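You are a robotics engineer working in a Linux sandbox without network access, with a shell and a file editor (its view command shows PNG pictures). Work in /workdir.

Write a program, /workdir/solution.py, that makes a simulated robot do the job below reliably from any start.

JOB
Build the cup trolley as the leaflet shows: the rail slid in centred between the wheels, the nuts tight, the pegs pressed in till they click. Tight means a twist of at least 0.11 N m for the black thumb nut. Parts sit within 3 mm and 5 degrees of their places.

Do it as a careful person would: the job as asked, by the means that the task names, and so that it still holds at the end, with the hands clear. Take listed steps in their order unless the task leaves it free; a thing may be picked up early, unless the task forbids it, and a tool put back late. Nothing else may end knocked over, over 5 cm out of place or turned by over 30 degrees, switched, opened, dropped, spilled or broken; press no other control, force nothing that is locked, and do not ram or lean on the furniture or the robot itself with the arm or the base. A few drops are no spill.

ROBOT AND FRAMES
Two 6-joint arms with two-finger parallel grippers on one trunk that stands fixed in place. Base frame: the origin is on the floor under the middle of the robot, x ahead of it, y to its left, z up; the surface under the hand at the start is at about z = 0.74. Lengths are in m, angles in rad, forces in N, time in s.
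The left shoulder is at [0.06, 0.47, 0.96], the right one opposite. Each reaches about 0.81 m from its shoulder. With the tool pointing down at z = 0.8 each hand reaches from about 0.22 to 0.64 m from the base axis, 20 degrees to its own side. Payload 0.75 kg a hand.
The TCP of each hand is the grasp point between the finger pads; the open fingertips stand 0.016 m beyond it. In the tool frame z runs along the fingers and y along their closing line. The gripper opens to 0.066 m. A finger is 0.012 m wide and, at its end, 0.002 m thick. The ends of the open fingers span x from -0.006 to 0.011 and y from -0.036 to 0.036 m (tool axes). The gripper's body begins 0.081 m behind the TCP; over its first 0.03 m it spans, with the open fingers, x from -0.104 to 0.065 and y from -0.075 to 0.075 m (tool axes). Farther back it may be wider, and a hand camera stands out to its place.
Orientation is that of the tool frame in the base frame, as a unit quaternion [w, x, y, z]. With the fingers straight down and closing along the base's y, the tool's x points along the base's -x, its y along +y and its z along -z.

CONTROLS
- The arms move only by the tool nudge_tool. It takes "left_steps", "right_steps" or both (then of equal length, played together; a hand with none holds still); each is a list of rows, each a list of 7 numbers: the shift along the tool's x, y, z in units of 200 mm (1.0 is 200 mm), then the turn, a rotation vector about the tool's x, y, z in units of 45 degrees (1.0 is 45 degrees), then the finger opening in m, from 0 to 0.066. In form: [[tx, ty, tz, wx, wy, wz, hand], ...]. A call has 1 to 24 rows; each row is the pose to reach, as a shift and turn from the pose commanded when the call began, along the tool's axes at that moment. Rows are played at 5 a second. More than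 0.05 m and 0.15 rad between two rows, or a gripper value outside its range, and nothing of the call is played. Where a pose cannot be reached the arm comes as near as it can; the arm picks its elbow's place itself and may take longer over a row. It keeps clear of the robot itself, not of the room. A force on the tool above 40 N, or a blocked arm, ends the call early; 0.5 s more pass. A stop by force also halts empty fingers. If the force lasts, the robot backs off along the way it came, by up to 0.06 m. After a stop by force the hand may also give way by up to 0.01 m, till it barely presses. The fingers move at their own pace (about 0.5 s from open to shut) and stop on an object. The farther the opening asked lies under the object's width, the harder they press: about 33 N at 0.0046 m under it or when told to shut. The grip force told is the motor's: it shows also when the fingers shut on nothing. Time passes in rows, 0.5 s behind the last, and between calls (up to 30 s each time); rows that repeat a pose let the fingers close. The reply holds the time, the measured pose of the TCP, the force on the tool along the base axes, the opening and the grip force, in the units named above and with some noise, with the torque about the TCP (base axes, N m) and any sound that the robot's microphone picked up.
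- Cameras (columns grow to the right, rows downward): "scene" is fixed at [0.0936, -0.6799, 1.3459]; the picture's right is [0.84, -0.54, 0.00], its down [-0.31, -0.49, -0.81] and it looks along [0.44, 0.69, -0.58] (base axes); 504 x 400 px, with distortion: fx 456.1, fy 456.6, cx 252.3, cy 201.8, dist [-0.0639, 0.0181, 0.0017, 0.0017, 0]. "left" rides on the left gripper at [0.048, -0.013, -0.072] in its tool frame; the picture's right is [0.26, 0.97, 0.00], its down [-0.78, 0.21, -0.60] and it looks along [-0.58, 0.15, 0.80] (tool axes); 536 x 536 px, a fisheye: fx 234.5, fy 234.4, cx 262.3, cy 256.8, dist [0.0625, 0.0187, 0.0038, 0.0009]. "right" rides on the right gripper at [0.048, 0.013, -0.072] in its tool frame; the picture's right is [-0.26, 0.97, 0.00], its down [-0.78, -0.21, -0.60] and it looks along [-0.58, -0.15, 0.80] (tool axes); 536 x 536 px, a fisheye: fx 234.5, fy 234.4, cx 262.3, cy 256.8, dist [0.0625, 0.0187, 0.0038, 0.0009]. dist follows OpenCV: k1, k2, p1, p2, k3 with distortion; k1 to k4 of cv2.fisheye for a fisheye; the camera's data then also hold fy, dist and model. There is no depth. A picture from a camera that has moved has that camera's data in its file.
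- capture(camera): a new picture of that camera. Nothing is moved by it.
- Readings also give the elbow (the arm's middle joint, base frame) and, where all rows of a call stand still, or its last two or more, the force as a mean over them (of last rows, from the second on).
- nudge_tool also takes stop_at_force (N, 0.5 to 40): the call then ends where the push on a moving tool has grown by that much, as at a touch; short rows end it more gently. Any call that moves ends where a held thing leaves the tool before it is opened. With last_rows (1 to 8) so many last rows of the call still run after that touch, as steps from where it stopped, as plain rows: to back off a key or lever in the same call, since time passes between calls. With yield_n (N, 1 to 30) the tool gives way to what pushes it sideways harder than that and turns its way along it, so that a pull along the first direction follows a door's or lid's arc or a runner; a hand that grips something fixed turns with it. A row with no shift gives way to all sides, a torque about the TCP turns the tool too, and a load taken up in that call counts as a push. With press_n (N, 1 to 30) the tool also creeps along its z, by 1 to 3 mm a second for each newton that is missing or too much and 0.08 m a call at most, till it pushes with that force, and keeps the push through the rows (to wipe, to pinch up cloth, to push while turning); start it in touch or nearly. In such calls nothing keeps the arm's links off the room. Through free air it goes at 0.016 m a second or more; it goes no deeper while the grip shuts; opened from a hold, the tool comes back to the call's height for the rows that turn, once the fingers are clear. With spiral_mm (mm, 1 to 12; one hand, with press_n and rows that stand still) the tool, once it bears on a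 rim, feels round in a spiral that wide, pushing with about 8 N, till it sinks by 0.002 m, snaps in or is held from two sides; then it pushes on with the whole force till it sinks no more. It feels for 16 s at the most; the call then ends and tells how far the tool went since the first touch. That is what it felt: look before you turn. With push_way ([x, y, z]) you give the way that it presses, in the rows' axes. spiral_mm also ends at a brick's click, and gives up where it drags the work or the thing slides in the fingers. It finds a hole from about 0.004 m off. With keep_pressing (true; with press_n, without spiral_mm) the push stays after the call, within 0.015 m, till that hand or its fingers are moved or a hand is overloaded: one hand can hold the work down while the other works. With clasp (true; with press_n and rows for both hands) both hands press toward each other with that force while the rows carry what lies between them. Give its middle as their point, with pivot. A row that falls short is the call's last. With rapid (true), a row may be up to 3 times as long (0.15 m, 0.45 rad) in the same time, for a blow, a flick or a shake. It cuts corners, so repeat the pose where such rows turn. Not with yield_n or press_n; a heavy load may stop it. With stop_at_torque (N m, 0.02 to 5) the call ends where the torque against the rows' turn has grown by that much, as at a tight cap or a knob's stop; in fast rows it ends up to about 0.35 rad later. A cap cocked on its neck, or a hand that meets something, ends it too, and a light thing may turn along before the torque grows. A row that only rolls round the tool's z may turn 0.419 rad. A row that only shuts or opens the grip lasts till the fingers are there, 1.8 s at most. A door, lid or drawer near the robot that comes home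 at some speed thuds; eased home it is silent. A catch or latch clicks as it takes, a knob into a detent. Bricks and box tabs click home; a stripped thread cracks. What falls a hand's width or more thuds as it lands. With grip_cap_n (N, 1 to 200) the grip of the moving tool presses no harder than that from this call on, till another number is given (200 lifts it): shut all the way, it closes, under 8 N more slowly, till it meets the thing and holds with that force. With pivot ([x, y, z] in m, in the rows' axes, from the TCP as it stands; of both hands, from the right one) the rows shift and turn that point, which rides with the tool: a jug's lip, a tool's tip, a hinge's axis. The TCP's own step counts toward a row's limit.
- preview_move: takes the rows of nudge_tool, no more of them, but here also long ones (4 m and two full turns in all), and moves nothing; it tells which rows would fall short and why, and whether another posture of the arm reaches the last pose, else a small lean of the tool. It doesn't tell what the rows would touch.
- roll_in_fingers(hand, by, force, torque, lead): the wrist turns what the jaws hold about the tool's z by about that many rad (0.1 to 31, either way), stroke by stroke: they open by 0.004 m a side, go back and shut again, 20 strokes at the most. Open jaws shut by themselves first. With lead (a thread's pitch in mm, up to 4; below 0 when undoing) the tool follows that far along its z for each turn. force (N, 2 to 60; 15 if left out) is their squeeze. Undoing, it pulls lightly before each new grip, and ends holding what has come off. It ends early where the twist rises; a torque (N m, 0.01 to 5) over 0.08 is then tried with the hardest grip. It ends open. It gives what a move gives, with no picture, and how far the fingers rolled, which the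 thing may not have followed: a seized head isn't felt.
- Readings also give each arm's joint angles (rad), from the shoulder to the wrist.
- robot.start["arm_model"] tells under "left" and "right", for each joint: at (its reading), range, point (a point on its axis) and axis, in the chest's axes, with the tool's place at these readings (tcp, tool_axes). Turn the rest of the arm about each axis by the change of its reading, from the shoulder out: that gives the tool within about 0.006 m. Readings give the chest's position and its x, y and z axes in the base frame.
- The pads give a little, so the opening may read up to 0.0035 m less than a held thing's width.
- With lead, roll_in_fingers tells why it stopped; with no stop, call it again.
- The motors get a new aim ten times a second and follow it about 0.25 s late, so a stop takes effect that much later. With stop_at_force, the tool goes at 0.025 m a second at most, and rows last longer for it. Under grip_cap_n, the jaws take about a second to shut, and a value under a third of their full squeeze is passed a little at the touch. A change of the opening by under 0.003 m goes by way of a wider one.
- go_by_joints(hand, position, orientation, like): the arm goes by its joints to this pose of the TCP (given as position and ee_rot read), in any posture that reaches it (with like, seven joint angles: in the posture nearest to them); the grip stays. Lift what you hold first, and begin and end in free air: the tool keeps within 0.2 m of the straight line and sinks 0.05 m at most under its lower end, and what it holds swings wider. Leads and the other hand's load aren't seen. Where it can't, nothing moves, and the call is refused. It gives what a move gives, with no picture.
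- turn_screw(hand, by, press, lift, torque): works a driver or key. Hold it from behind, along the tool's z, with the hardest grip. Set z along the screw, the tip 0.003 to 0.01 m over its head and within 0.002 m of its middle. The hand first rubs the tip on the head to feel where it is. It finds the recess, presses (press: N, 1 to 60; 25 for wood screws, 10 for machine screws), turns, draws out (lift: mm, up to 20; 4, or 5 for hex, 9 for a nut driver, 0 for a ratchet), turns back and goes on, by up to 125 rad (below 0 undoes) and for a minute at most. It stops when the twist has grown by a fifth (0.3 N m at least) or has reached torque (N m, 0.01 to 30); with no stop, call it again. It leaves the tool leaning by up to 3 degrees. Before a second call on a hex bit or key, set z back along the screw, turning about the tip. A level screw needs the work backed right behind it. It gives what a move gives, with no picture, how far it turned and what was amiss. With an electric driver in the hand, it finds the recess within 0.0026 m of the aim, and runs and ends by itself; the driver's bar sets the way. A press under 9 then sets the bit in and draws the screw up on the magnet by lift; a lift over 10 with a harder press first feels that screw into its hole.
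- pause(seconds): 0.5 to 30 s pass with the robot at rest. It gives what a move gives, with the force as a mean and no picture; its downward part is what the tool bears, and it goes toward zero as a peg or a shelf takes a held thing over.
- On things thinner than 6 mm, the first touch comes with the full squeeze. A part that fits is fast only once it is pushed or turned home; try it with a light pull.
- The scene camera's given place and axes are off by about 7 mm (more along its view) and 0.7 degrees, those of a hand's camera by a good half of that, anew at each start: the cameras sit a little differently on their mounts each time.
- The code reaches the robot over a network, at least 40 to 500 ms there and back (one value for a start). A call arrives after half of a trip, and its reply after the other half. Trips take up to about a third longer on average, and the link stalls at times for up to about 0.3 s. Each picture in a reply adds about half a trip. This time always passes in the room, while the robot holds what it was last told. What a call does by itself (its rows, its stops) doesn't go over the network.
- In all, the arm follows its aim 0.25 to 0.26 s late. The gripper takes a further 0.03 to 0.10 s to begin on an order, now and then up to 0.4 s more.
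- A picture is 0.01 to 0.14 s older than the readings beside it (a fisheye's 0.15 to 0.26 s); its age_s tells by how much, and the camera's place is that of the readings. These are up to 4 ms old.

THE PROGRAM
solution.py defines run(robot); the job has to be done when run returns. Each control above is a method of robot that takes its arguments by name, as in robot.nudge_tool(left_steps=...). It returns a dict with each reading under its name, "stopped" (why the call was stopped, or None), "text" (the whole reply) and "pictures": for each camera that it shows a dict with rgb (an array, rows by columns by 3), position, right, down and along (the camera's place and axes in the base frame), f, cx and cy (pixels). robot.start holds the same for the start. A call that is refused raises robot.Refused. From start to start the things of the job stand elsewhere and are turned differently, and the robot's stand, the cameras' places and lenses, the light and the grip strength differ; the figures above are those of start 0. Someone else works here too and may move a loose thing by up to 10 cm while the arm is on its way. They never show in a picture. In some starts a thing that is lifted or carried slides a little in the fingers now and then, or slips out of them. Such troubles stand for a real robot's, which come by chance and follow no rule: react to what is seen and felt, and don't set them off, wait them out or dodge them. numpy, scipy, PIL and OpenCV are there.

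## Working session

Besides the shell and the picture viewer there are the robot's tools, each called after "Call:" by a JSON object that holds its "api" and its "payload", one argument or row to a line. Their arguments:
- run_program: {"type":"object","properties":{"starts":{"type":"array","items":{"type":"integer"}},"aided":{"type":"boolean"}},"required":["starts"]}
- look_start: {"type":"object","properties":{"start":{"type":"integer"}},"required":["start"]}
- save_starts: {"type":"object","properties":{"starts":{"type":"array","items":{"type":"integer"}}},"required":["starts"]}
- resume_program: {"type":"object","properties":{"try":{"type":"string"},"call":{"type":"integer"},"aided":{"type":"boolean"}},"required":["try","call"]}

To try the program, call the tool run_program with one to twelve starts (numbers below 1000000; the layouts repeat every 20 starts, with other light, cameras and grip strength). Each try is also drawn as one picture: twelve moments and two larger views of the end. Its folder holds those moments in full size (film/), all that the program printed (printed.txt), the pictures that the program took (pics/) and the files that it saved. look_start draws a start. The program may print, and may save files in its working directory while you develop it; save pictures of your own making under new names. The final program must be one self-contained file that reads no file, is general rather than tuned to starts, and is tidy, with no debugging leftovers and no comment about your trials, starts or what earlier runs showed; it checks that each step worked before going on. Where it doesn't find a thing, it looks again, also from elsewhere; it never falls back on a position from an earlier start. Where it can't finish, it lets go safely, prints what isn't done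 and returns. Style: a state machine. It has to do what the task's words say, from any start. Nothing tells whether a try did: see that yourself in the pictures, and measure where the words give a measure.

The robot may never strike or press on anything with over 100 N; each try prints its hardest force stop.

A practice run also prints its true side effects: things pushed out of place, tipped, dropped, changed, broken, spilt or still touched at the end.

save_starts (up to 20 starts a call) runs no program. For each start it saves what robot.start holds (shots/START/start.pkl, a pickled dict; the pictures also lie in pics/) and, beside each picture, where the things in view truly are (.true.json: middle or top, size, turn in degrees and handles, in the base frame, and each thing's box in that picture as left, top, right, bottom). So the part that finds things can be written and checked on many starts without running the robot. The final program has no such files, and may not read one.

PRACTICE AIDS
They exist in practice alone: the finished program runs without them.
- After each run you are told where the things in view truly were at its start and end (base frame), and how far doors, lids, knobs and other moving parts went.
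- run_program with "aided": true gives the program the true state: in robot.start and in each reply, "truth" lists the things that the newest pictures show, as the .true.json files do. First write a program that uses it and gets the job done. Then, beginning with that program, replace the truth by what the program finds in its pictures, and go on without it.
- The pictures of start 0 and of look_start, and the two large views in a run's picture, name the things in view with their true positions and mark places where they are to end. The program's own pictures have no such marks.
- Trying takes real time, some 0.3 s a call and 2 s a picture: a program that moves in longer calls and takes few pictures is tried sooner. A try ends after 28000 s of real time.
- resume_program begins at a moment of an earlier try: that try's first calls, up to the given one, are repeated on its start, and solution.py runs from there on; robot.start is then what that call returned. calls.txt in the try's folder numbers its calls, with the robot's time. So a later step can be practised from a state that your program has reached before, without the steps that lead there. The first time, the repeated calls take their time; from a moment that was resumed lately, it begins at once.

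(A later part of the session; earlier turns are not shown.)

```bash
cd /workdir; cat src/geo.py src/kit.py src/cam.py
```

```text
from collections import namedtuple

import cv2
import numpy as np
from scipy.linalg import block_diag
from scipy.spatial import cKDTree
from scipy.spatial.transform import Rotation

MM = 1e-3
DEG = np.pi / 180
UP = np.array([0.0, 0.0, 1.0])
TABLE = 0.74


# ---------------------------------------------------------------- geometry

def spin(v):
    return cv2.Rodrigues(np.asarray(v, float))[0]


def turn_of(R):
    return Rotation.from_matrix(R).as_rotvec()


def rot_z(a):
    c, s = np.cos(a), np.sin(a)
    return np.array([[c, -s, 0], [s, c, 0], [0, 0, 1]])


def rot_y(a):
    c, s = np.cos(a), np.sin(a)
    return np.array([[c, 0, s], [0, 1, 0], [-s, 0, c]])


def frame(p=(0, 0, 0), R=None):
    T = np.eye(4)
    T[:3, 3] = p
    if R is not None:
        T[:3, :3] = R
    return T


def moved(x):
    """The motion by a shift and a rotation vector."""
    return frame(x[:3], spin(x[3:]))


def nudged(T, x):
    """A pose shifted, and turned about its own origin, in its parent's axes."""
    return frame(T[:3, 3] + x[:3], spin(x[3:]) @ T[:3, :3])


def gap(A, B):
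    """The shift and turn that take pose A to pose B, in their parent's axes."""
    return np.r_[B[:3, 3] - A[:3, 3], turn_of(B[:3, :3] @ A[:3, :3].T)]


def raised(T, dz):
    return frame(T[:3, 3] + dz * UP, T[:3, :3])


def on_table(x, y, yaw=0.0):
    return frame((x, y, TABLE), rot_z(yaw))


def yaw_of(T):
    return np.arctan2(T[1, 0], T[0, 0])


def inv(T):
    return frame(-T[:3, :3].T @ T[:3, 3], T[:3, :3].T)


def apply(T, P):
    return np.asarray(P) @ T[:3, :3].T + T[:3, 3]


def norm(v):
    return np.linalg.norm(v, axis=-1)


def unit(v):
    return v / np.maximum(norm(v), 1e-12)[..., None]


def wrapped(a, period=2 * np.pi):
    return (a + period / 2) % period - period / 2


def ramp(x, a, b):
    return np.clip((x - a) / (b - a), 0, 1)


def segment(p, q, n):
    """Points along a straight edge, and its direction at each."""
    s = (np.arange(n)[:, None] + 0.5) / max(n, 1)
    return p + s * (q - p), np.tile(unit(q - p), (n, 1))


def between(p, d, low, high):
    """Where lines p + t d enter and leave a range."""
    d = np.where(np.abs(d) < 1e-9, 1e-9, d)
    a, b = (low - p) / d, (high - p) / d
    return np.minimum(a, b), np.maximum(a, b)


# ---------------------------------------------------------------- solids

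SKIN = 0.2 * MM


class Round:
    """A turned solid: (radius, height) pairs from the bottom up, and circles drawn on it, in mm."""

    def __init__(self, profile, rims=()):
        self.profile = np.array(profile, float).reshape(-1, 2) * MM
        self.rims = np.array(rims, float).reshape(-1, 2) * MM

    @staticmethod
    def ring(r, z, step):
        a = np.linspace(0, 2 * np.pi, max(12, int(2 * np.pi * r / step)), endpoint=False)
        out = np.c_[np.cos(a), np.sin(a), 0 * a]
        return r * out + z * UP, np.c_[-out[:, 1], out[:, 0], 0 * a], out

    def edges(self, eye, step):
        found = [self.ring(r, z, step)[:2] for r, z in self.rims]
        if not len(self.profile):
            return found
        chain = np.r_[[[0, self.profile[0, 1]]], self.profile, [[0, self.profile[-1, 1]]]]
        way = unit(np.diff(chain, axis=0))
        for k, (r, z) in enumerate(self.profile):
            P, T, out = self.ring(r, z, step)
            front = [np.sum((w[1] * out - w[0] * UP) * (eye - P), 1) > 0 for w in way[k:k + 2]]
            found.append((P[front[0] != front[1]], T[front[0] != front[1]]))
        for (r0, z0), (r1, z1) in zip(self.profile, self.profile[1:]):
            c = (r0 + (r1 - r0) * (eye[2] - z0) / max(z1 - z0, 1e-9)) / max(norm(eye[:2]), 1e-9)
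            n = int(np.hypot(r1 - r0, z1 - z0) / step)
            if abs(c) < 1 and n:
                for a in np.arctan2(eye[1], eye[0]) + np.array([1, -1]) * np.arccos(c):
                    out = np.array([np.cos(a), np.sin(a), 0])
                    found.append(segment(r0 * out + z0 * UP, r1 * out + z1 * UP, n))
        return found

    def hides(self, P, D, skin):
        hit = np.zeros(len(P), bool)
        nearest = -np.sum(P[:, :2] * D[:, :2], 1) / np.maximum(np.sum(D[:, :2] ** 2, 1), 1e-12)
        for (r0, z0), (r1, z1) in zip(self.profile, self.profile[1:]):
            if z1 - z0 < 2 * SKIN:
                continue
            t0, t1 = between(P[:, 2], D[:, 2], z0 + SKIN, z1 - SKIN)
            t0, t1 = np.maximum(t0, 0), np.minimum(t1, 1)
            for t in (t0, t1, np.clip(nearest, t0, np.maximum(t0, t1))):
                r = r0 + (r1 - r0) * ramp(P[:, 2] + t * D[:, 2], z0, z1)
                hit |= (t0 < t1) & (norm(P[:, :2] + t[:, None] * D[:, :2]) < r - skin)
        return hit

    def distance(self, P):
        """How far points lie beside or above the solid."""
        near = np.full(P.shape[:-1], np.inf)
        for (r0, z0), (r1, z1) in zip(self.profile, self.profile[1:]):
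            near = np.minimum(near, np.maximum(norm(P[..., :2]) - max(r0, r1), P[..., 2] - z1))
        return near


class Slab:
    """A plate with rounded corners, in mm."""

    def __init__(self, length, width, corner, bottom, top):
        self.half = np.array([length, width]) * MM / 2
        self.corner, self.z = corner * MM, (bottom * MM, top * MM)

    def edges(self, eye, step):
        inner = self.half - self.corner
        P, out = [], []
        for k, (sx, sy) in enumerate(((1, 1), (-1, 1), (-1, -1), (1, -1))):
            n = int(self.corner * np.pi / 2 / step)
            a = (k + (np.arange(n) + 0.5) / max(n, 1)) * np.pi / 2
            arc = np.c_[np.cos(a), np.sin(a)]
            side = np.array([-np.sin(k * np.pi / 2), np.cos(k * np.pi / 2)])
            p, q = inner * (sx, sy), inner * ((-sx, sy) if k % 2 == 0 else (sx, -sy))
            line = segment(p, q, int(norm(q - p) / step))[0]
            P += [p + self.corner * arc, line + self.corner * side]
            out += [arc, np.tile(side, (len(line), 1))]
        P, out = np.vstack(P), np.vstack(out)
        front = np.sum(out * (eye[:2] - P), 1) > 0
        T = np.c_[-out[:, 1], out[:, 0], 0 * front]
        found = []
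        for z, face in ((self.z[0], eye[2] < self.z[0]), (self.z[1], eye[2] > self.z[1])):
            keep = front != face
            found.append((np.c_[P[keep], np.full(keep.sum(), z)], T[keep]))
        return found

    def hides(self, P, D, skin):
        hit = np.zeros(len(P), bool)
        for cut in ((self.corner * 0.6, 0), (0, self.corner * 0.6)):
            high = np.r_[self.half - cut - skin, self.z[1] - SKIN]
            low = np.r_[cut - self.half + skin, self.z[0] + SKIN]
            t0, t1 = between(P, D, low, high)
            hit |= np.maximum(t0.max(1), 0) < np.minimum(t1.min(1), 1)
        return hit

    def distance(self, P):
        """How far points lie beside or above the solid."""
        beside = np.abs(P[..., :2]) - self.half
        return np.maximum(norm(np.maximum(beside, 0)) + np.minimum(beside.max(-1), 0), P[..., 2] - self.z[1])


class Shape:
    """Solids, each at its own place."""

    def __init__(self, *solids):
        self.solids = [s if isinstance(s, tuple) else (s, np.eye(4)) for s in solids]

    def joined(self, other, place):
        return Shape(*self.solids, *[(s, place @ T) for s, T in other.solids])

    def hides(self, P, eye, skin=SKIN):
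        hit = np.zeros(len(P), bool)
        for solid, T in self.solids:
            hit |= solid.hides(apply(inv(T), P), (eye - P) @ T[:3, :3], skin)
        return hit

    def distance(self, P):
        return np.min([solid.distance(apply(inv(T), P)) for solid, T in self.solids], 0)

    def contour(self, eye, step):
        """The edges that an eye sees, as points and tangents."""
        found = [(apply(T, P), D @ T[:3, :3].T) for solid, T in self.solids
                 for P, D in solid.edges(apply(inv(T), eye), step)]
        P, D = (np.vstack([edge[k] for edge in found]) for k in (0, 1))
        keep = ~self.hides(P, eye)
        return P[keep], D[keep]
from geo import *


# ---------------------------------------------------------------- the kit

STUDS = MM * np.array([(56, 26, 0), (56, -26, 0), (-56, 26, 0), (-56, -26, 0)])
PEG_HOLES = MM * np.array([(0, 41, 0), (35.5, -20.5, 0), (-35.5, -20.5, 0)])
PEG_ROW = MM * np.array([-32, 0, 32])


def make_shapes(g):
    stud = [Round([(g['ar'], g['pt']), (g['ar'], g['ah'] - 0.7), (g['ar'] - 0.7, g['ah'])]),
            Round([(g['tr'], g['ah']), (g['tr'], g['th'] - g['tc']), (g['tr'] - g['tc'], g['th'])])]
    studs = STUDS / (56, 26, 1) * (g['sx'], g['sy'], 1)
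    holes = MM * np.array([(0, g['p0'], 0), (g['p1x'], g['p1y'], 0), (-g['p1x'], g['p1y'], 0)])
    return {
        "plate": Shape(Slab(g['pl'], g['pw'], g['pc'], g['pb'], g['pt']), *[(s, frame(p)) for p in studs for s in stud]),
        "spacer": Shape(Round([(g['sr'], g['s0']), (g['sr'], g['sh'])], [(g['sb'], g['sh'])])),
        "wheel": Shape(Round([(g['wr2'], 16 - g['wz']), (g['wr'], 8 - g['wf']), (g['wr'], 8 + g['wf']), (g['wr2'], g['wz'])]),
                       Round([(g['hub'], g['wz']), (g['hub'], g['hz'])], [(g['wb'], g['hz'])])),
        "rail": Shape(Slab(g['rl'], g['rw'], 0, g['rb'], g['rt'])),
        "deck": Shape(Slab(g['dl'], g['dw'], g['dc'], g['db'], g['dt']),
                      Round([(g['br'], g['dt']), (g['br'], g['bh'] - 1), (g['br'] - 1, g['bh'])]),
                      *[(Round([], [(g['hr'], g['dt'])]), frame(p)) for p in studs],
                      *[(Round([], [(g['pr'], g['dt'])]), frame(p)) for p in holes]),
        "nut": Shape(Round([(g['nr'] - 1, g['nb']), (g['nr'], g['nb'] + 1), (g['nr'], g['nh'] - 1), (g['nr'] - 1, g['nh'])], [(g['nw'], g['nh'])])),
        "pad": Shape(Round([(g['cr'], g['cb']), (g['cr'], g['ch'])])),
        "holder": Shape(Slab(g['ol'], g['ow'], g['oc'], 0, g['ot'])),
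        "peg": Shape(Round([(g['gr'], g['gb']), (g['gr'], g['gh'] - g['gc']), (g['gt'], g['gh'])], [(g['gt'], g['gh'])])),
    }


G = dict(pl=150.05, pw=84.04, pc=8.56, pb=4.25, pt=11.2, sx=56, sy=26, ar=4.94, ah=37, tr=2.93, th=55.75, tc=0.85, sr=8.45, sb=5.3, sh=8.3, s0=0,
         wr=18, wr2=13.3, wf=1.7, wz=14.65, hub=10.8, hz=15.75, wb=5.43, rl=219.9, rw=18.95, rb=0, rt=20.15,
         dl=150.5, dw=102, dc=9.4, db=2, dt=10.8, br=19.8, bh=23.7, hr=3.5, pr=3.3, p0=41, p1x=35.5, p1y=-20.5,
         nr=9.87, nb=2.3, nh=13.4, nw=3.2, cr=27.8, cb=0, ch=16.65, ol=99, ow=38.1, oc=3.5, ot=14.8, gr=5.9, gb=15, gh=60, gc=1.85, gt=4.4)
SHAPES = make_shapes(G)
SEAT = {"spacer": 12, "wheel": 21, "rail": 19, "deck": 38, "nut": 50, "pad": 50, "peg": 35}
COUNT = {"plate": 1, "spacer": 4, "wheel": 4, "rail": 1, "deck": 1, "nut": 4, "pad": 1, "holder": 1, "peg": 3}
WEIGHTS = {"plate": 3.7, "rail": 1.0, "deck": 1.5}
from kit import *


# ---------------------------------------------------------------- pictures

SIDE = {"left": 1, "right": -1}
OPEN = 0.066

FINGER_EDGES = MM * np.array([
    [[-0.60, -0.07, 15.64], [-25.41, 6.70, -53.14]], [[9.10, 0.09, 15.52], [-0.60, -0.07, 15.64]],
    [[9.12, 2.57, 14.94], [18.41, 22.00, -31.09]], [[2.95, 1.86, -1.55], [-16.00, 6.98, -54.48]],
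    [[2.94, 2.08, -3.18], [11.09, 6.18, -44.78]], [[-18.08, 7.64, -59.06], [-18.10, 7.64, -70.94]]])
FINGER_HULLS = [
    MM * np.array([[-0.6, 0, 15.6], [9.1, 0, 15.6], [9.1, 2.6, 15], [-0.6, 2.6, 15], [20, 25, -38.5],
                   [20, 4.7, -38.5], [-25.4, 6.7, -53], [-25.4, 9, -53], [-23, 7.5, -59], [20, 25, -59]]),
    MM * np.array([[x, y, z] for y in (5.5, 25) for x, z in (
        (20, -38.5), (24.5, -41), (27.5, -45.5), (27.5, -52), (20.5, -71), (-18, -71))])]
SLIDE_HULL = MM * np.array([[x, y, z] for x in (-40, 21) for y in (-60, 60) for z in (-71, -85)])


def both_fingers(P, opening):
    return [(P + [0, opening / 2, 0]) * [1, s, 1] for s in (-1, 1)]


def nominal_mount(hand):
    """Where a hand's camera is meant to sit in the tool frame."""
    s = -SIDE[hand]
    axes = [[-0.2566 * s, -0.7766, -0.5755], [0.9665, -0.2062 * s, -0.1526 * s], [0, -0.5954, 0.8034]]
    return frame([0.0485, 0.0129 * s, -0.0722], Rotation.from_matrix(axes).as_matrix())


class View:
    """A hand camera's picture, with its fisheye lens and its pose."""

    def __init__(self, picture):
        self.rgb = np.asarray(picture["rgb"])[..., :3].astype(np.float32)
        self.focal = np.array([picture["f"], picture.get("fy", picture["f"])])
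        self.centre = np.array([picture["cx"], picture["cy"]])
        self.dist = np.array(picture["dist"], float)
        axes = np.array([picture["right"], picture["down"], picture["along"]]).T
        self.pose = frame(picture["position"], Rotation.from_matrix(axes).as_matrix())
        smooth = cv2.GaussianBlur(self.rgb, (0, 0), 0.6)
        self.slope = [cv2.Scharr(smooth, cv2.CV_32F, *d) / 32 for d in ((1, 0), (0, 1))]
        self.clear = np.ones(self.rgb.shape[:2], np.uint8)

    def lens(self, C):
        """Pixels of points given in the camera's frame."""
        k, r = self.dist, np.maximum(np.hypot(C[..., 0], C[..., 1]), 1e-12)
        a = np.arctan2(r, C[..., 2])
        b = np.minimum(a * a, 2.5)
        scale = a * (1 + b * (k[0] + b * (k[1] + b * (k[2] + b * k[3])))) / r
        return C[..., :2] * scale[..., None] * self.focal + self.centre

    def pixels(self, P):
        return self.lens(apply(inv(self.pose), P))

    def project(self, seen, P, T):
        """Pixels and normals of edge points, whose frame the camera sees at a given pose."""
        px = self.lens(apply(seen, P))
        along = unit(self.lens(apply(seen, P + 1e-4 * T)) - px)
        return px, np.c_[-along[:, 1], along[:, 0]]

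    def pull(self, P, normal):
        """How far pixels move along their normals when points move along the base axes."""
        px = self.pixels(P)
        return np.stack([np.sum((self.pixels(P + d) - px) * normal, 1) for d in 1e-5 * np.eye(3)], 1) / 1e-5

    @staticmethod
    def sample(image, px):
        shape, flat = np.shape(px)[:-1], np.asarray(px, np.float32).reshape(-1, 2)
        padded = np.r_[flat, np.zeros((256 - len(flat) % 256, 2), np.float32)]
        out = cv2.remap(image, padded.reshape(-1, 256, 2), None, cv2.INTER_LINEAR)
        return out.reshape((-1,) + image.shape[2:])[:len(flat)].reshape(shape + image.shape[2:])

    def shows(self, px):
        return self.sample(self.clear, px) > 0

    def contrast(self, px, normal):
        """How fast the colour changes across an edge."""
        g = self.sample(self.slope[0], px) * normal[..., :1] + self.sample(self.slope[1], px) * normal[..., 1:]
        return np.sqrt(np.mean(g * g, -1))

    def edge_offsets(self, px, normal, reach):
        """How far along its normal each point finds an edge, and how strong that is."""
        s = np.arange(-reach - 0.5, reach + 0.51, 0.5)
        c = self.contrast(px[:, None] + s[:, None] * normal[:, None], normal[:, None])
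        peak = (c[:, 1:-1] >= c[:, :-2]) & (c[:, 1:-1] >= c[:, 2:])
        k = 1 + np.argmax(peak * c[:, 1:-1] * np.exp(-(s[1:-1] / reach) ** 2), 1)
        a, b, d = (c[np.arange(len(c)), k + i] for i in (-1, 0, 1))
        return s[k] + np.clip(0.25 * (a - d) / np.minimum(a - 2 * b + d, -1e-6), -0.5, 0.5), b * peak.any(1)

    def mask_hand(self, mount, opening):
        """Marks which pixels look past the hand."""
        clear = np.zeros(self.rgb.shape[:2], np.uint8)
        cv2.circle(clear, tuple(int(c) for c in self.centre), 293, 1, -1)
        for hull in [h for piece in FINGER_HULLS for h in both_fingers(piece, opening)] + [SLIDE_HULL]:
            C = apply(inv(mount), hull)
            C[:, 2] = np.maximum(C[:, 2], MM)
            C = unit(C[cv2.convexHull((C[:, :2] / C[:, 2:]).astype(np.float32), returnPoints=False)[:, 0]])
            rim = np.vstack([segment(p, q, 40)[0] for p, q in zip(C, np.roll(C, -1, 0))])
            cv2.fillPoly(clear, [np.round(self.lens(rim)).astype(np.int32)], 0)
        self.clear = cv2.erode(clear, cv2.getStructuringElement(cv2.MORPH_ELLIPSE, (7, 7)), borderValue=0)


def fit_mount(views, nominal):
    """The camera's true place on the hand, from the outlines of the open fingers."""
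    lines = [segment(p + 0.05 * (q - p), q - 0.15 * (q - p), 6 + int(norm(q - p) / (3 * MM)))
             for edges in both_fingers(FINGER_EDGES, OPEN) for p, q in edges]
    P, T = (np.vstack([line[k] for line in lines]) for k in (0, 1))

    def project(x):
        return views[0].project(inv(nominal @ moved(x)), P, T)

    side = np.arange(-7.5, 7.6, 0.75)
    shifts = MM * np.stack(np.meshgrid(side, side, np.arange(-18, 18.1, 1.5)), -1).reshape(-1, 3)
    px, normal = views[0].lens(apply(inv(nominal), P) - shifts[:, None]), project(np.zeros(6))[1]
    x = np.r_[shifts[np.argmax(sum(np.sqrt(view.contrast(px, normal)).sum(1) for view in views))], 0, 0, 0]
    prior = np.diag(1 / np.array([2 * MM, 2 * MM, 4.7 * MM] + [0.25 * DEG] * 3) ** 2)
    for reach in (6, 5, 4, 3, 2, 2, 2):
        px, normal = project(x)
        J = np.array([np.sum((project(x + d)[0] - px) * normal, 1) for d in 1e-5 * np.eye(6)]).T / 1e-5
        H, b = prior.copy(), -prior @ x
        for view in views:
            offset, strength = view.edge_offsets(px, normal, reach)
            w = 3 * np.minimum(strength / 8, 1) ** 2 / (1 + (4 * offset / reach) ** 2) / len(views)
            H, b = H + J.T @ (w[:, None] * J), b + J.T @ (w * offset)
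        x = x + np.linalg.solve(H, b)
    return nominal @ moved(x)
```

```bash
cd /workdir; cat src/motion.py src/kin.py
```

```text
from survey import *


# ---------------------------------------------------------------- moving the arms

GIVE = 1e-3 * np.array([3, 5.6, 2.3, 8, 4.5, 70])  # of each joint, in rad for a N m


def line(A, B, step=0.03, turn=0.12):
    """Poses on the straight way from A to B, without A."""
    d = gap(A, B)
    n = int(max(1, np.ceil(norm(d[:3]) / step), np.ceil(norm(d[3:]) / turn)))
    return [nudged(A, d * k / n) for k in range(1, n + 1)]


def twisted(poses, point, angle):
    """The same poses, turned to and fro about the upright through a point."""
    swings = angle * np.sin(np.linspace(0, np.pi * max(1, round(len(poses) / 4)), len(poses) + 1)[1:])
    return [frame(point) @ frame(R=rot_z(swing)) @ frame(-point) @ T for T, swing in zip(poses, swings)]


def wiggled(poses, first, last):
    """The same poses with the fingertips circling from the wrist, on a radius that goes from one size to another."""
    sizes, back = np.linspace(first, last, len(poses)) / HAND, frame((0, 0, -HAND))
    return [T @ back @ frame(R=spin((size * np.cos(k), size * np.sin(k), 0))) @ inv(back)
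            for k, (T, size) in enumerate(zip(poses, sizes))]


class Arm:
    """One arm: what it reads, what it was last told, and what it holds."""

    def __init__(self, hand, calibration, reply):
        self.hand, self.calibration = hand, calibration
        self.read(reply)
        self.aim, self.exact, self.opening = self.q.copy(), False, OPEN
        self.learnt = np.zeros((2, 6))
        self.held, self.grasp = None, None

    def read(self, reply):
        w, x, y, z = reply[self.hand + "_ee_rot"]
        self.q = inverse(self.hand, frame(reply[self.hand + "_position"], Rotation.from_quat([x, y, z, w]).as_matrix()))
        self.width = reply[self.hand + "_grip_width"]
        self.twist = -np.dot(reply[self.hand + "_moment"], forward(self.hand, self.q)[:3, 2])
        self.joints = list(reply[self.hand + "_joint angles"])

    @property
    def tool(self):
        return self.calibration.tool(self.q)

    def lags(self, q):
        """How far each joint reads from its command while it turns forward, and backward."""
        fore = FOREARM * np.sin(q[1] + q[2])
        out = norm(UPPER_ARM) * np.sin(q[1] + 0.2) + fore
        lags = np.array([[-2.5, 4, -2, -2.5, -3, -2], [2.5, 28 + 16 * ramp(out, 0.25, 0.58), 12, 2.5, 3, 2]])
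        lags[:, 1:3] += WEIGHTS.get(self.held and self.held.kind, 0) * np.array([[4, 3], [10, 7]]) * (out, fore)
        ahead, back = 1e-3 * lags + self.learnt
        return (ahead + back) / 2 + np.outer((-0.5, 0.5), np.maximum(back - ahead, 2e-3))

    def commands(self, readings):
        """Joint commands that lead through these readings in spite of friction, and each joint's last way."""
        last, way, out = self.q.copy(), np.zeros(6), []
        for q in readings:
            moving = np.abs(q - last) > 7e-4
            way[moving], last[moving] = np.sign(q - last)[moving], q[moving]
            ahead, back = self.lags(q)
            out.append(last - (ahead + back) / 2 - way * (ahead - back) / 2)
        return out, way

    def learn(self, q, way):
        """Corrects the lags by how far the joints came to rest from a reading that was meant."""
        miss = np.clip(self.q - q, -0.012, 0.012)
        self.learnt += 0.5 * miss * np.array([way > 0, way < 0])

    def rows(self, commands):
        """The rows of nudge_tool for joint commands."""
        back = inv(forward(self.hand, self.aim))
        steps = [back @ forward(self.hand, command) for command in commands]
        return [[float(v) for v in np.r_[T[:3, 3] / 0.2, turn_of(T[:3, :3]) / (45 * DEG), self.opening]] for T in steps]


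class Body:
    """The robot: both arms and their cameras."""

    def __init__(self, robot, world):
        self.robot, self.world = robot, world
        self.arms = {hand: Arm(hand, world.arms[hand], robot.start) for hand in SIDE}
        self.reply, self.sounds = None, []

    def call(self, control, **arguments):
        self.reply = getattr(self.robot, control)(**arguments)
        self.sounds += [text for text in self.reply["text"].splitlines() if text.startswith("heard")]
        for arm in self.arms.values():
            arm.read(self.reply)
        return self.reply

    def lose_track(self, arm):
        """After a call that moved the command by itself, that is taken to lie where the arm rests."""
        arm.aim, arm.exact = arm.q - arm.lags(arm.q).mean(0), False

    def retrack(self, arm):
        """Sets the command to a known pose near the present one; needs free air."""
        if not arm.exact:
            aim = arm.q - arm.lags(arm.q).mean(0)
            T = forward(arm.hand, aim)
            x, y, z, w = Rotation.from_matrix(T[:3, :3]).as_quat().tolist()
            self.call("go_by_joints", hand=arm.hand, position=T[:3, 3].tolist(), orientation=[w, x, y, z], like=arm.joints)
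            arm.aim, arm.exact = aim, True

    def send(self, arm, commands, **options):
        """Plays joint commands; steps that are too long for a row are split."""
        fine = [arm.aim]
        for command in commands:
            d = gap(forward(arm.hand, fine[-1]), forward(arm.hand, command))
            n = int(max(norm(d[:3]) / 0.045, norm(d[3:]) / 0.135, np.abs(command - fine[-1]).max() / 0.3)) + 1
            fine += list(np.linspace(fine[-1], command, n + 1)[1:])
        for k in range(1, len(fine), 24):
            batch = fine[k:k + 24]
            self.call("nudge_tool", **{arm.hand + "_steps": arm.rows(batch)}, **options)
            arm.aim = batch[-1]
            if self.reply["stopped"]:
                self.lose_track(arm)
                return False
        return True

    def press(self, arm, poses, forces):
        """Leads the tool through true poses while it pushes straight down with a force at each."""
        readings = [arm.calibration.reading(T) for T in poses]
        per_newton = -GIVE * jacobian(arm.hand, readings[-1])[2]
        commands = [command + force * per_newton for command, force in zip(arm.commands(readings)[0], forces)]
        return self.send(arm, commands + commands[-1:])

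    def follow(self, arm, poses, rest=2, free=True, **options):
        """Leads the tool through true poses, and leaves the joints without strain so that they don't creep."""
        readings = [arm.calibration.reading(T) for T in poses]
        commands, way = arm.commands(readings)
        last = readings[-1]
        done = self.send(arm, commands + commands[-1:] * rest + [last - arm.lags(last).mean(0)] * (rest > 0), **options)
        if done and free and rest:
            arm.learn(last, way)
        return done

    def go(self, arm, T, step=0.03, **options):
        return self.follow(arm, line(arm.tool, T, step), **options)

    def reach(self, arm, T, within=0.5 * MM, tries=4):
        """Corrects the tool's place till the readings agree with a pose."""
        for _ in range(tries):
            miss = gap(arm.tool, T)
            if norm(miss[:2]) < within and abs(miss[2]) < 3 * within and norm(miss[3:]) < 0.8 * DEG:
                break
            self.go(arm, T)

    def roll(self, arm, angle, step=0.4, rest=2, **options):
        """Turns the last joint alone to an angle."""
        turns = np.linspace(0, angle - arm.aim[5], int(abs(angle - arm.aim[5]) / step) + 2)[1:]
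        rows = [[0, 0, 0, 0, 0, float(turn / (45 * DEG)), arm.opening] for turn in turns]
        self.call("nudge_tool", **{arm.hand + "_steps": rows + rows[-1:] * rest}, **options)
        arm.aim = np.r_[arm.aim[:5], angle]
        if self.reply["stopped"]:
            self.lose_track(arm)

    def mean_twist(self, arm):
        """The twist that the tool bears, from several readings."""
        twists = []
        for _ in range(4):
            self.call("pause", seconds=0.5)
            twists.append(arm.twist)
        print(np.round(twists, 2).tolist(), end=" ")
        return np.mean(twists)

    def grip(self, arm, opening, rows=1, **options):
        arm.opening = float(np.clip(opening, 0, OPEN))
        return self.send(arm, [arm.aim] * rows, **options)

    def snap(self, arm):
        """A picture from the hand's camera, placed by the arm's calibration."""
        view = View(self.robot.capture(camera=arm.hand)["pictures"][arm.hand])
        view.hand, view.slip, view.opening = arm.hand, np.zeros(6), arm.width
        arm.q = view.q = inverse(arm.hand, view.pose @ inv(nominal_mount(arm.hand)))
        view.mask_hand(arm.calibration.mount, arm.width)
        self.world.locate(view)
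        return view
from det import *


# ---------------------------------------------------------------- arm geometry

UPPER_ARM, FOREARM, HAND = np.array([0.05955, 0, 0.3]), 0.3, 0.1998
DOWN = np.diag([-1.0, 1.0, -1.0])


def shoulder(hand):
    return np.array([0.06, 0.47 * SIDE[hand], 0.96])


def forward(hand, q):
    """The tool's pose for waist, shoulder, elbow, forearm roll, wrist pitch and twist."""
    waist = rot_z(q[0])
    fore = waist @ rot_y(q[1] + q[2])
    R = fore @ rot_z(q[3]) @ rot_y(q[4]) @ rot_z(q[5])
    return frame(shoulder(hand) + waist @ rot_y(q[1]) @ UPPER_ARM + fore[:, 2] * FOREARM + R[:, 2] * HAND, R)


def wrist(hand, T):
    return T[:3, 3] - T[:3, 2] * HAND - shoulder(hand)


def inverse(hand, T):
    """The joint angles for a pose of the tool, or for the nearest one that the arm reaches."""
    w, upper, lean = wrist(hand, T), norm(UPPER_ARM), np.arctan2(UPPER_ARM[0], UPPER_ARM[2])
    bend = np.arccos(np.clip((w @ w - upper ** 2 - FOREARM ** 2) / (2 * upper * FOREARM), -1, 1))
    lift = np.arctan2(norm(w[:2]), w[2]) - np.arctan2(FOREARM * np.sin(bend), upper + FOREARM * np.cos(bend))
    waist = np.arctan2(w[1], w[0])
    M = (rot_z(waist) @ rot_y(lift + bend)).T @ T[:3, :3]
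    return np.array([waist, lift - lean, bend + lean, np.arctan2(M[1, 2], M[0, 2]),
                     np.arccos(np.clip(M[2, 2], -1, 1)), np.arctan2(M[2, 1], -M[2, 0])])


def jacobian(hand, q):
    T = forward(hand, q)
    return np.array([gap(T, forward(hand, q + d)) for d in 1e-6 * np.eye(6)]).T / 1e-6


def pointing(p, heading, tilt=0.0):
    """A pose with the fingers down, or tilted from there toward a heading."""
    return frame(p, rot_z(heading) @ rot_y(-tilt) @ DOWN)


def bearing(hand, p):
    d = np.asarray(p)[:2] - shoulder(hand)[:2]
    return np.arctan2(d[1], d[0])


class Calibration:
    """How an arm's true joints and camera differ from what it reads."""

    def __init__(self, hand):
        self.hand, self.mount = hand, nominal_mount(hand)
        self.errors, self.slip = np.zeros(8), np.zeros(6)

    def prior(self):
        middle = (0.42, 0.15 * SIDE[self.hand], 0.85)
        q = inverse(self.hand, pointing(middle, bearing(self.hand, middle)))
        J = jacobian(self.hand, q)[:3] @ self.effects(q)
        spread = np.array([2.0, 2.0, 2.0, 3.0, 3.0, 2.2, 0.4, 0.8]) * DEG
        return np.linalg.inv(np.diag(spread ** -2) + J.T @ J / (5 * MM) ** 2)

    def effects(self, q):
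        """Joint changes per error: six offsets, and the sag of shoulder and elbow under their load."""
        fore = np.sin(q[1] + q[2])
        sag = np.zeros((6, 2))
        sag[1, 0], sag[2, 1] = np.sin(q[1] + 0.2) + 0.6 * fore - 1.2, fore - 1
        return np.c_[np.eye(6), sag]

    def tool(self, q, slip=None):
        """The true pose of the tool at a reading of the joints."""
        return nudged(forward(self.hand, q + self.effects(q) @ self.errors), self.slip if slip is None else slip)

    def reading(self, T):
        """What the joints read when the tool is truly at a pose."""
        q = inverse(self.hand, nudged(T, -self.slip))
        return q - self.effects(q) @ self.errors
```

```bash
cd /workdir; cat src/job.py
```

```text
from hands import *


# ---------------------------------------------------------------- the job

STUD_TIP, SHOULDER, BOSS_TOP = 56 * MM, 38 * MM, 62 * MM
STROKE, TIGHT = 2.8, 0.2


class Job(Hands):
    """The steps of the leaflet as states; each does one part and names the next state."""

    def __init__(self, robot):
        super().__init__(robot)
        self.plate, self.station, self.state = None, None, "survey"
        self.troubles = []

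    def step(self):
        try:
            self.state = getattr(self, self.state)()
        except Trouble as trouble:
            print(f"{self.state}: {trouble}")
            self.troubles.append(self.state)
            self.state = "recover"

    # -- what the steps share

    def reserved(self):
        return np.vstack([stand(self.station, 0.02), lane(self.station, 0.01)])

    def free_seats(self, kind, spots):
        taken = [place[:2, 3] for joined, place in self.plate.joined if joined == kind]
        return [frame(spot + SEAT[kind] * MM * UP) for spot in spots if all(norm(spot[:2] - xy) > 0.01 for xy in taken)]

    def fetch(self, parts, seat, tilts=TILTS):
        """Picks up the part that is easiest to take to a seat, by way of a stop on the table if need be."""
        for _ in range(3):
            goal, things = self.plate.pose @ seat, self.things()
            move, part = min(((best_move(part, goal, things, tilts), part) for part in parts), key=lambda o: o[0].cost)
            if move.cost > 12:
                cost, first, stopping = min((best_stop(part, goal, things, self.ground, self.reserved(), tilts) + (part,)
                                             for part in parts), key=lambda o: o[0])
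                if cost + 4 < move.cost:
                    self.shift(stopping, first)
                    continue
            if np.isfinite(move.cost):
                arm = self.pick(part, move)
                return arm, frame(seat[:3, 3], self.plate.pose[:3, :3].T @ move.goal[:3, :3])
        raise Trouble(f"no way to bring the {parts[0].kind}")

    def over(self, arm, seat, height, ahead=0.0):
        """The tool's pose that holds its part over a seat, at a height above the table."""
        return self.plate.pose @ frame((seat[0, 3] + ahead, seat[1, 3], height), seat[:3, :3]) @ inv(arm.grasp)

    def align(self, arm, target, tipped=True):
        """Looks and corrects till the held part is where it should be, as the trolley stands."""
        for _ in range(3):
            if self.look(arm, self.plate, tipped=tipped).support.get(self.plate, 0) < 0.4:
                raise Trouble("the trolley isn't where it was")
            off = norm(gap(arm.tool, target())[:3])
            self.body.reach(arm, target(), 0.4 * MM)
            if off < 3 * MM:
                break

    def face_station(self, part):
        """Names that end of a long part its front which points more the station's way."""
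        if abs(wrapped(yaw_of(part.pose) - yaw_of(self.station))) > np.pi / 2:
            part.pose = part.pose @ frame(R=rot_z(np.pi))
            self.world.add(part, (2 * MM, 2 * MM, 2 * DEG))

    def shown(self, view, kind, seat):
        """How well a view bears out a part on the trolley."""
        return Outline(view, Part(kind, self.plate.pose @ seat), self.world.parts).support()

    def find_on(self, view, kind, seat, most):
        """Looks for a part on its seat or up to a height over it; gives the support and how far it lies from the seat."""
        fits = []
        for z in np.arange(0, most + MM, 2 * MM):
            part = Part(kind, self.plate.pose @ raised(seat, z))
            support = fit_alone(view, part, self.world.parts, part.pose, np.r_[0.3, 0.3, 2, 1, 1, 1] * MM, (4, 3, 2, 2))
            fits.append((support, gap(self.plate.pose @ seat, part.pose)[:3]))
        return max(fits, key=lambda fit: fit[0] - 150 * norm(fit[1][:2]))

    # -- the states

    def survey(self):
        """Finds every part that isn't built in yet; looks again from elsewhere while one is missing."""
        world, views = self.world, []
        trolley = [self.plate] if self.plate and self.plate.joined else []
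        built = [kind for part in trolley for kind in ["plate"] + [joined for joined, _ in part.joined]]
        wanted = {kind: count - built.count(kind) for kind, count in COUNT.items()}
        for aside in ASIDES:
            views += self.look_round(aside)
            self.ground = survey(world, views, wanted, trolley)
            missing = [kind for kind, count in wanted.items() if len(world.of_kind(kind)) < count]
            if not missing:
                break
            print("missing", missing)
        else:
            raise Trouble("can't find the " + ", ".join(missing))
        self.plate = world.of_kind("plate")[0]
        self.station = self.plate.pose if trolley else choose_station(world, self.ground)
        return "clear"

    def recover(self):
        """Frees the hands after a trouble."""
        for arm in self.arms.values():
            if arm.held:
                self.put_aside(arm)
            elif arm.tool[2, 3] < TABLE + 0.1:
                self.body.go(arm, raised(arm.tool, 0.05), 0.012)
        return "survey"

    def put_aside(self, arm):
        part = arm.held
        if arm.width < (GRIPS[part.kind][0] - 5) * MM:
            self.let_go(arm)
            return
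        self.body.go(arm, raised(arm.tool, 0.03), 0.008)
        part.pose = arm.tool @ arm.grasp
        places = [(cost + 20 * norm(place[:2, 3] - part.xy) + strain(arm.hand, place @ inv(arm.grasp)), place)
                  for place, cost in free_places(part, self.things(), self.ground, self.reserved())]
        self.put(arm, min(places, key=lambda offer: offer[0])[1])

    def clear(self):
        """Moves aside what lies where the trolley is to be built."""
        blocking = in_the_way(self.station, self.world.parts, 14 * MM)
        if not blocking:
            return "set_plate"
        offers = [best_stop(part, raised(self.station, 0.04), self.things(), self.ground, self.reserved(),
                            TILTS[:1] if part.kind == "nut" else TILTS) + (part,) for part in blocking]
        _, move, part = min(offers, key=lambda offer: offer[0])
        self.shift(part, move)
        return "clear"

    def set_plate(self):
        plate = self.plate
        if plate.joined:
            return "spacers"
        self.face_station(plate)
        if station_strain(plate.pose, 0) < station_strain(self.station, 8 * MM) + 5 \
                and not in_the_way(plate.pose, self.world.parts, 4 * MM):
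            self.station = plate.pose
            return "spacers"
        self.shift(plate, best_move(plate, self.station, self.things()))
        return "set_plate"

    def spacers(self):
        return "spacers" if self.slip_on("spacer") else "wheels"

    def wheels(self):
        return "wheels" if self.slip_on("wheel") else "rail"

    def slip_on(self, kind):
        """Puts a spacer or a wheel on the next axle; tells whether there was one."""
        seats = self.free_seats(kind, STUDS)
        if not seats:
            return False
        body = self.body
        arm, seat = self.fetch(self.world.of_kind(kind), seats[0])
        part, grasp = arm.held, arm.grasp

        def at(height):
            return self.over(arm, seat, height)

        self.travel(arm, at(STUD_TIP + 12 * MM))
        self.align(arm, lambda: at(STUD_TIP + 5 * MM))
        for attempt in range(4):
            if arm.held:
                body.go(arm, at(SHOULDER + 5 * MM), 0.005)
                self.align(arm, lambda: at(SHOULDER + 4 * MM), False)
                axle = apply(self.plate.pose, seat[:3, 3])
                body.follow(arm, twisted(line(at(SHOULDER + 4 * MM), at(SHOULDER - 10 * MM), 0.9 * MM), axle, 12 * DEG), free=False)
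                print("   in", gap(at(SHOULDER - 10 * MM), arm.tool)[:3] / MM)
                if gap(at(SHOULDER), arm.tool)[2] < -5 * MM:
                    body.go(arm, at(seat[2, 3] + 2 * MM), 0.004, free=False)
                    print("   down", gap(at(seat[2, 3] + 2 * MM), arm.tool)[:3] / MM)
                    self.look(arm, self.plate, tipped=False)
                    print("   bias", (arm.tool[:3, :3].T @ gap(at(seat[2, 3] + 2 * MM), arm.tool)[:3]) / MM, gap(at(seat[2, 3] + 2 * MM), arm.tool)[:3] / MM)
                self.let_go(arm)
            view = self.look(arm, self.plate)
            support, height = max((self.shown(view, kind, raised(seat, z)), seat[2, 3] + z)
                                  for z in np.arange(0, SHOULDER + MM - seat[2, 3], MM))
            print("   seat", support, height / MM)
            if support > 0.35 and height < seat[2, 3] + 2.5 * MM:
                self.plate.join(kind, seat)
                return True
            arm.grasp = grasp
            body.go(arm, at(height if support > 0.5 else SHOULDER), 0.007)
            body.grip(arm, 0, 2)
            if self.holds(arm, kind):
                arm.held = part
            else:
                body.grip(arm, opening_for(kind), 2)
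                body.go(arm, at(STUD_TIP + 8 * MM), 0.012)
        raise Trouble(f"the {kind} isn't on its seat")

    def rail(self):
        """Slides the rail in till it lies in both pairs of wheels."""
        if not self.free_seats("rail", [np.zeros(3)]):
            return "centre_rail"
        body, rail, plate = self.body, self.world.of_kind("rail")[0], self.plate
        self.face_station(rail)
        tilt = min(TILTS[:4], key=lambda tilt: feed_strain(plate.pose, tilt, 0))
        arm, seat = self.fetch([rail], frame((RAIL_START, 0, SEAT["rail"] * MM)), np.array([tilt]))

        def at(front, lift=0.0):
            return self.over(arm, frame(), seat[2, 3] + lift, front - 0.11)

        self.travel(arm, at(RAIL_START + 0.11, 0.015))
        self.align(arm, lambda: at(RAIL_START + 0.11))
        for wheels in (-0.056, 0.056):
            for lift in MM * np.array([0, 1.5, -1.5, 3, -3]):
                body.go(arm, at(wheels - 0.015, lift), 0.006, free=wheels < 0)
                self.align(arm, lambda: at(wheels - 0.014, lift))
                before = plate.pose
                body.go(arm, at(wheels + 0.013, lift), 0.002, free=False)
                self.look(arm, plate)
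                print("   pair", gap(before, plate.pose)[:2] / MM, gap(at(wheels + 0.013), arm.tool) / MM)
                if apply(inv(plate.pose), apply(rail.pose, (0.11, 0, 0)))[0] > wheels + 3 * MM:
                    break
            else:
                body.go(arm, at(RAIL_START + 0.11), 0.006, free=False)
                raise Trouble("the rail doesn't go between the wheels")
        seat = frame((apply(inv(plate.pose), rail.pose[:3, 3])[0], 0, seat[2, 3]))
        self.let_go(arm)
        plate.join("rail", seat)
        return "centre_rail"

    def rail_offset(self, view):
        """How far the rail lies from the middle, by its ends in a view."""
        plate = self.plate
        seat = plate.part_with("rail")[0]
        rail = Part("rail", plate.pose @ seat)
        support = fit_alone(view, rail, [plate], plate.pose, (10 * MM, 0.3 * MM, 0.3 * MM, 1e-4, 1e-4, 1e-4), (12, 8, 5, 3, 2, 2))
        offset = apply(inv(plate.pose), rail.pose[:3, 3])[0]
        plate.join("rail", frame((offset, 0, seat[2, 3])))
        print("   rail", support, offset / MM)
        return offset

    def centre_rail(self):
        """Takes the rail by its end and moves it to the middle."""
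        body, plate, arm = self.body, self.plate, self.use("right")
        tilt = min(TILTS[:4], key=lambda tilt: feed_strain(plate.pose, tilt, 0))

        def at(offset):
            return grasp_pose("rail", apply(plate.pose, (offset - 0.098, 0, SEAT["rail"] * MM)), yaw_of(plate.pose), tilt)

        body.retrack(arm)
        self.travel(arm, raised(at(dict(plate.joined)["rail"][0, 3]), 0.035), opening_for("rail"))
        for _ in range(5):
            offset = self.rail_offset(self.look(arm, plate))
            if abs(offset) < 1.2 * MM:
                return "deck"
            body.go(arm, at(offset), 0.007)
            body.reach(arm, at(offset), 0.7 * MM, 2)
            body.grip(arm, 0, 2)
            start = arm.tool
            body.go(arm, nudged(start, np.r_[-offset * plate.pose[:3, 0], 0, 0, 0]), 0.004, free=False)
            offset += gap(start, arm.tool)[:3] @ plate.pose[:3, 0]
            plate.join("rail", frame((offset, 0, plate.part_with("rail")[0][2, 3])))
            body.grip(arm, opening_for("rail"), 2)
            body.go(arm, raised(arm.tool, 0.035), 0.01)
        raise Trouble("the rail doesn't stay in the middle")

    def vantage(self, arm, view, T):
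        """The pose beside T from which the camera sees most of the trolley past the held part."""
        offers = []
        for far in (0.065, 0.085):
            for way in np.arange(12) * 30 * DEG:
                aside = nudged(T, np.r_[rot_z(way)[:, 0] * far, 0, 0, 0])
                view.pose, arm.held.pose = aside @ arm.calibration.mount, aside @ arm.grasp
                outline = Outline(view, self.plate, self.world.parts + [arm.held])
                if len(outline.P) > 20 and np.isfinite(strain(arm.hand, aside)):
                    W = apply(self.plate.pose, outline.P)
                    g = view.pull(W, outline.project()[1])
                    J = np.c_[g[:, :2], np.cross(W - self.plate.pose[:3, 3], g)[:, 2] / 0.06]
                    offers.append((far * np.trace(np.linalg.inv(J.T @ J + np.eye(3))), aside))
        return min(offers, key=lambda offer: offer[0])[1]

    def deck(self):
        """Lowers the deck onto the studs, aiming by a view from aside, as it hides them from above."""
        if not self.free_seats("deck", [np.zeros(3)]):
            return "nuts"
        body, plate = self.body, self.plate
        arm, seat = self.fetch(self.world.of_kind("deck"), frame(SEAT["deck"] * MM * UP))

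        def at(height):
            return self.over(arm, seat, height)

        view = self.look(arm)
        self.travel(arm, self.vantage(arm, view, at(STUD_TIP + 12 * MM)))
        for attempt in range(4):
            self.look(arm, plate)
            body.go(arm, at(STUD_TIP + 8 * MM), 0.012)
            body.reach(arm, at(STUD_TIP + 4 * MM), 0.4 * MM)
            self.look(arm)
            body.reach(arm, at(STUD_TIP + 3 * MM), 0.4 * MM)
            body.follow(arm, wiggled(line(at(STUD_TIP + 2 * MM), at(STUD_TIP - 8 * MM), 0.45 * MM), 0, (1.5 + attempt) * MM), free=False)
            print("   in", gap(at(STUD_TIP - 8 * MM), arm.tool)[:3] / MM)
            body.go(arm, at(SHOULDER), 0.002, free=False) if gap(at(STUD_TIP), arm.tool)[2] < -3 * MM else None
            print("   down", gap(at(SHOULDER), arm.tool)[:3] / MM)
            self.look(arm)
            if arm.held.pose[2, 3] < TABLE + SHOULDER + 6 * MM:
                break
            body.go(arm, at(STUD_TIP + 12 * MM), 0.006)
            body.go(arm, self.vantage(arm, view, at(STUD_TIP + 12 * MM)), 0.012)
        else:
            raise Trouble("the deck doesn't go onto the studs")
        self.let_go(arm)
        plate.join("deck", seat)
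        view = self.look(arm, plate)
        plate.part_with("deck")
        print([(round(self.shown(view, "deck", raised(seat, z) @ frame(R=rot_z(a))), 2)) for a in (0, np.pi) for z in MM * np.arange(-2, 3)])
        plate.join("deck", max((seat, seat @ frame(R=rot_z(np.pi))), key=lambda place: self.shown(view, "deck", place)))
        return "nuts"

    def nuts(self):
        """Sets a nut on the next stud with a first turn, and screws it down."""
        seats = self.free_seats("nut", STUDS)
        if not seats:
            return "pad"
        arm, seat = self.fetch(self.world.of_kind("nut"), seats[0], TILTS[:1])

        def at(height, twist):
            turn = arm.calibration.reading(self.over(arm, seat, height))[5] - twist
            return self.over(arm, seat @ frame(R=rot_z(turn)), height)

        self.travel(arm, at(STUD_TIP + 12 * MM, 0.3 - STROKE))
        self.align(arm, lambda: at(STUD_TIP + 3 * MM, 0.1 - STROKE))
        self.body.follow(arm, [at(STUD_TIP + MM * max(3 - 1.3 * k, -5), twist)
                               for k, twist in enumerate(np.arange(0.2 - STROKE, STROKE - 0.1, 0.13))], free=False)
        arm.held = None
        self.screw_down(arm, seat)
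        self.plate.join("nut", seat)
        self.body.go(arm, raised(arm.tool, 0.04), 0.012)
        return "nuts"

    def screw_down(self, arm, seat):
        """Turns a nut stroke by stroke, near its seat in short steps, till the twist shows it tight."""
        body = self.body

        def at(height):
            T = grasp_pose("nut", apply(self.plate.pose, (seat[0, 3], seat[1, 3], height - MM)), 0, 0)
            return T @ frame(R=rot_z(-STROKE - arm.calibration.reading(T)[5]))

        for _ in range(12):
            body.grip(arm, 0.029)
            body.roll(arm, -STROKE)
            view = self.look(arm, self.plate)
            support, off = self.find_on(view, "nut", seat, 6 * MM)
            height = seat[2, 3] + off[2]
            print(f"   nut {support:.2f}", off / MM, gap(arm.tool, at(height))[:3] / MM, end=" ")
            if support < 0.4:
                raise Trouble("the nut isn't on its stud")
            body.reach(arm, at(height), 0.5 * MM)
            body.grip(arm, 0)
            while arm.aim[5] < STROKE - 0.01 and self.holds(arm, "nut"):
                step = 2 * STROKE if height > seat[2, 3] + 2.4 * MM else 0.7 if arm.twist < 0.08 else 0.15
                body.roll(arm, min(STROKE, arm.aim[5] + step), rest=1)
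                print(f"{arm.twist:.2f}", end=" ")
                if arm.twist > TIGHT - 0.03 and body.mean_twist(arm) > TIGHT and height < seat[2, 3] + 2.4 * MM:
                    body.grip(arm, 0.029, 2)
                    return
            print()
        raise Trouble("the nut doesn't get tight")

    def pad(self):
        if not self.free_seats("pad", [np.zeros(3)]):
            return "pegs"
        body, plate = self.body, self.plate
        arm, seat = self.fetch(self.world.of_kind("pad"), frame(SEAT["pad"] * MM * UP))

        def at(height):
            return self.over(arm, seat, height)

        self.travel(arm, at(BOSS_TOP + 15 * MM))
        self.align(arm, lambda: at(BOSS_TOP + 5 * MM))
        body.follow(arm, wiggled(line(at(BOSS_TOP + 4 * MM), at(BOSS_TOP - 8 * MM), 0.6 * MM), 0, 1.5 * MM), free=False)
        print("   in", gap(at(BOSS_TOP - 8 * MM), arm.tool)[:3] / MM)
        body.go(arm, at(44 * MM), 0.002, free=False)
        print("   down", gap(at(44 * MM), arm.tool)[:3] / MM)
        self.look(arm, plate)
        self.let_go(arm)
        view = self.look(arm, plate)
        support, height = max((self.shown(view, "pad", frame(z * UP)), z) for z in np.arange(45, 66, 0.5) * MM)
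        print("   pad", support, height / MM)
        plate.join("pad", frame(height * UP))
        return "pegs"

    def pegs(self):
        body, plate = self.body, self.plate
        seats = self.free_seats("peg", PEG_HOLES @ dict(plate.joined)["deck"][:3, :3].T)
        if not seats:
            return "done"
        arm, seat = self.fetch(self.world.of_kind("peg"), seats[0])

        def at(height):
            return self.over(arm, seat, height)

        self.travel(arm, at(60 * MM))
        self.align(arm, lambda: at(46 * MM))
        self.align(arm, lambda: at(45 * MM))
        body.follow(arm, wiggled(line(at(44 * MM), at(36 * MM), 0.5 * MM), 0, 1.2 * MM), free=False)
        print("   in", gap(at(0), arm.tool)[:3] / MM)
        for z in (30, 24):
            body.go(arm, at(z * MM), 0.002, free=False)
            print("   down", gap(at(0), arm.tool)[:3] / MM, body.reply["left_wrist_force"], [l for l in body.reply["text"].split("\n") if not l.startswith(("left", "right", "chest", "clock"))])
        self.look(arm, plate)
        body.go(arm, arm.tool, free=False)
        self.let_go(arm)
        view = self.look(arm, plate)
        print("   peg", self.find_on(view, "peg", seat, 8 * MM)[0], self.find_on(view, "peg", seat, 8 * MM)[1] / MM)
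        body.grip(arm, 0)
        R = arm.tool[:3, :3]

        def top(height):
            return frame(apply(plate.pose, (seat[0, 3], seat[1, 3], height + 60 * MM)), R) @ frame((-4 * MM, 0, -16 * MM))

        body.go(arm, top(50 * MM))
        self.look(arm, plate)
        body.reach(arm, top(45 * MM))
        for z in (32, 24, 16, 8, 0):
            body.go(arm, top(z * MM), 0.002, free=False)
            print("   push", gap(top(0), arm.tool)[:3] / MM, body.reply["left_wrist_force"], [l for l in body.reply["text"].split("\n") if not l.startswith(("left", "right", "chest", "clock"))])
        body.go(arm, top(50 * MM), 0.006)
        body.grip(arm, 0.03)
        view = self.look(arm, plate)
        print("   peg", self.find_on(view, "peg", seat, 8 * MM)[0], self.find_on(view, "peg", seat, 8 * MM)[1] / MM)
        plate.join("peg", seat)
        return "pegs"
```

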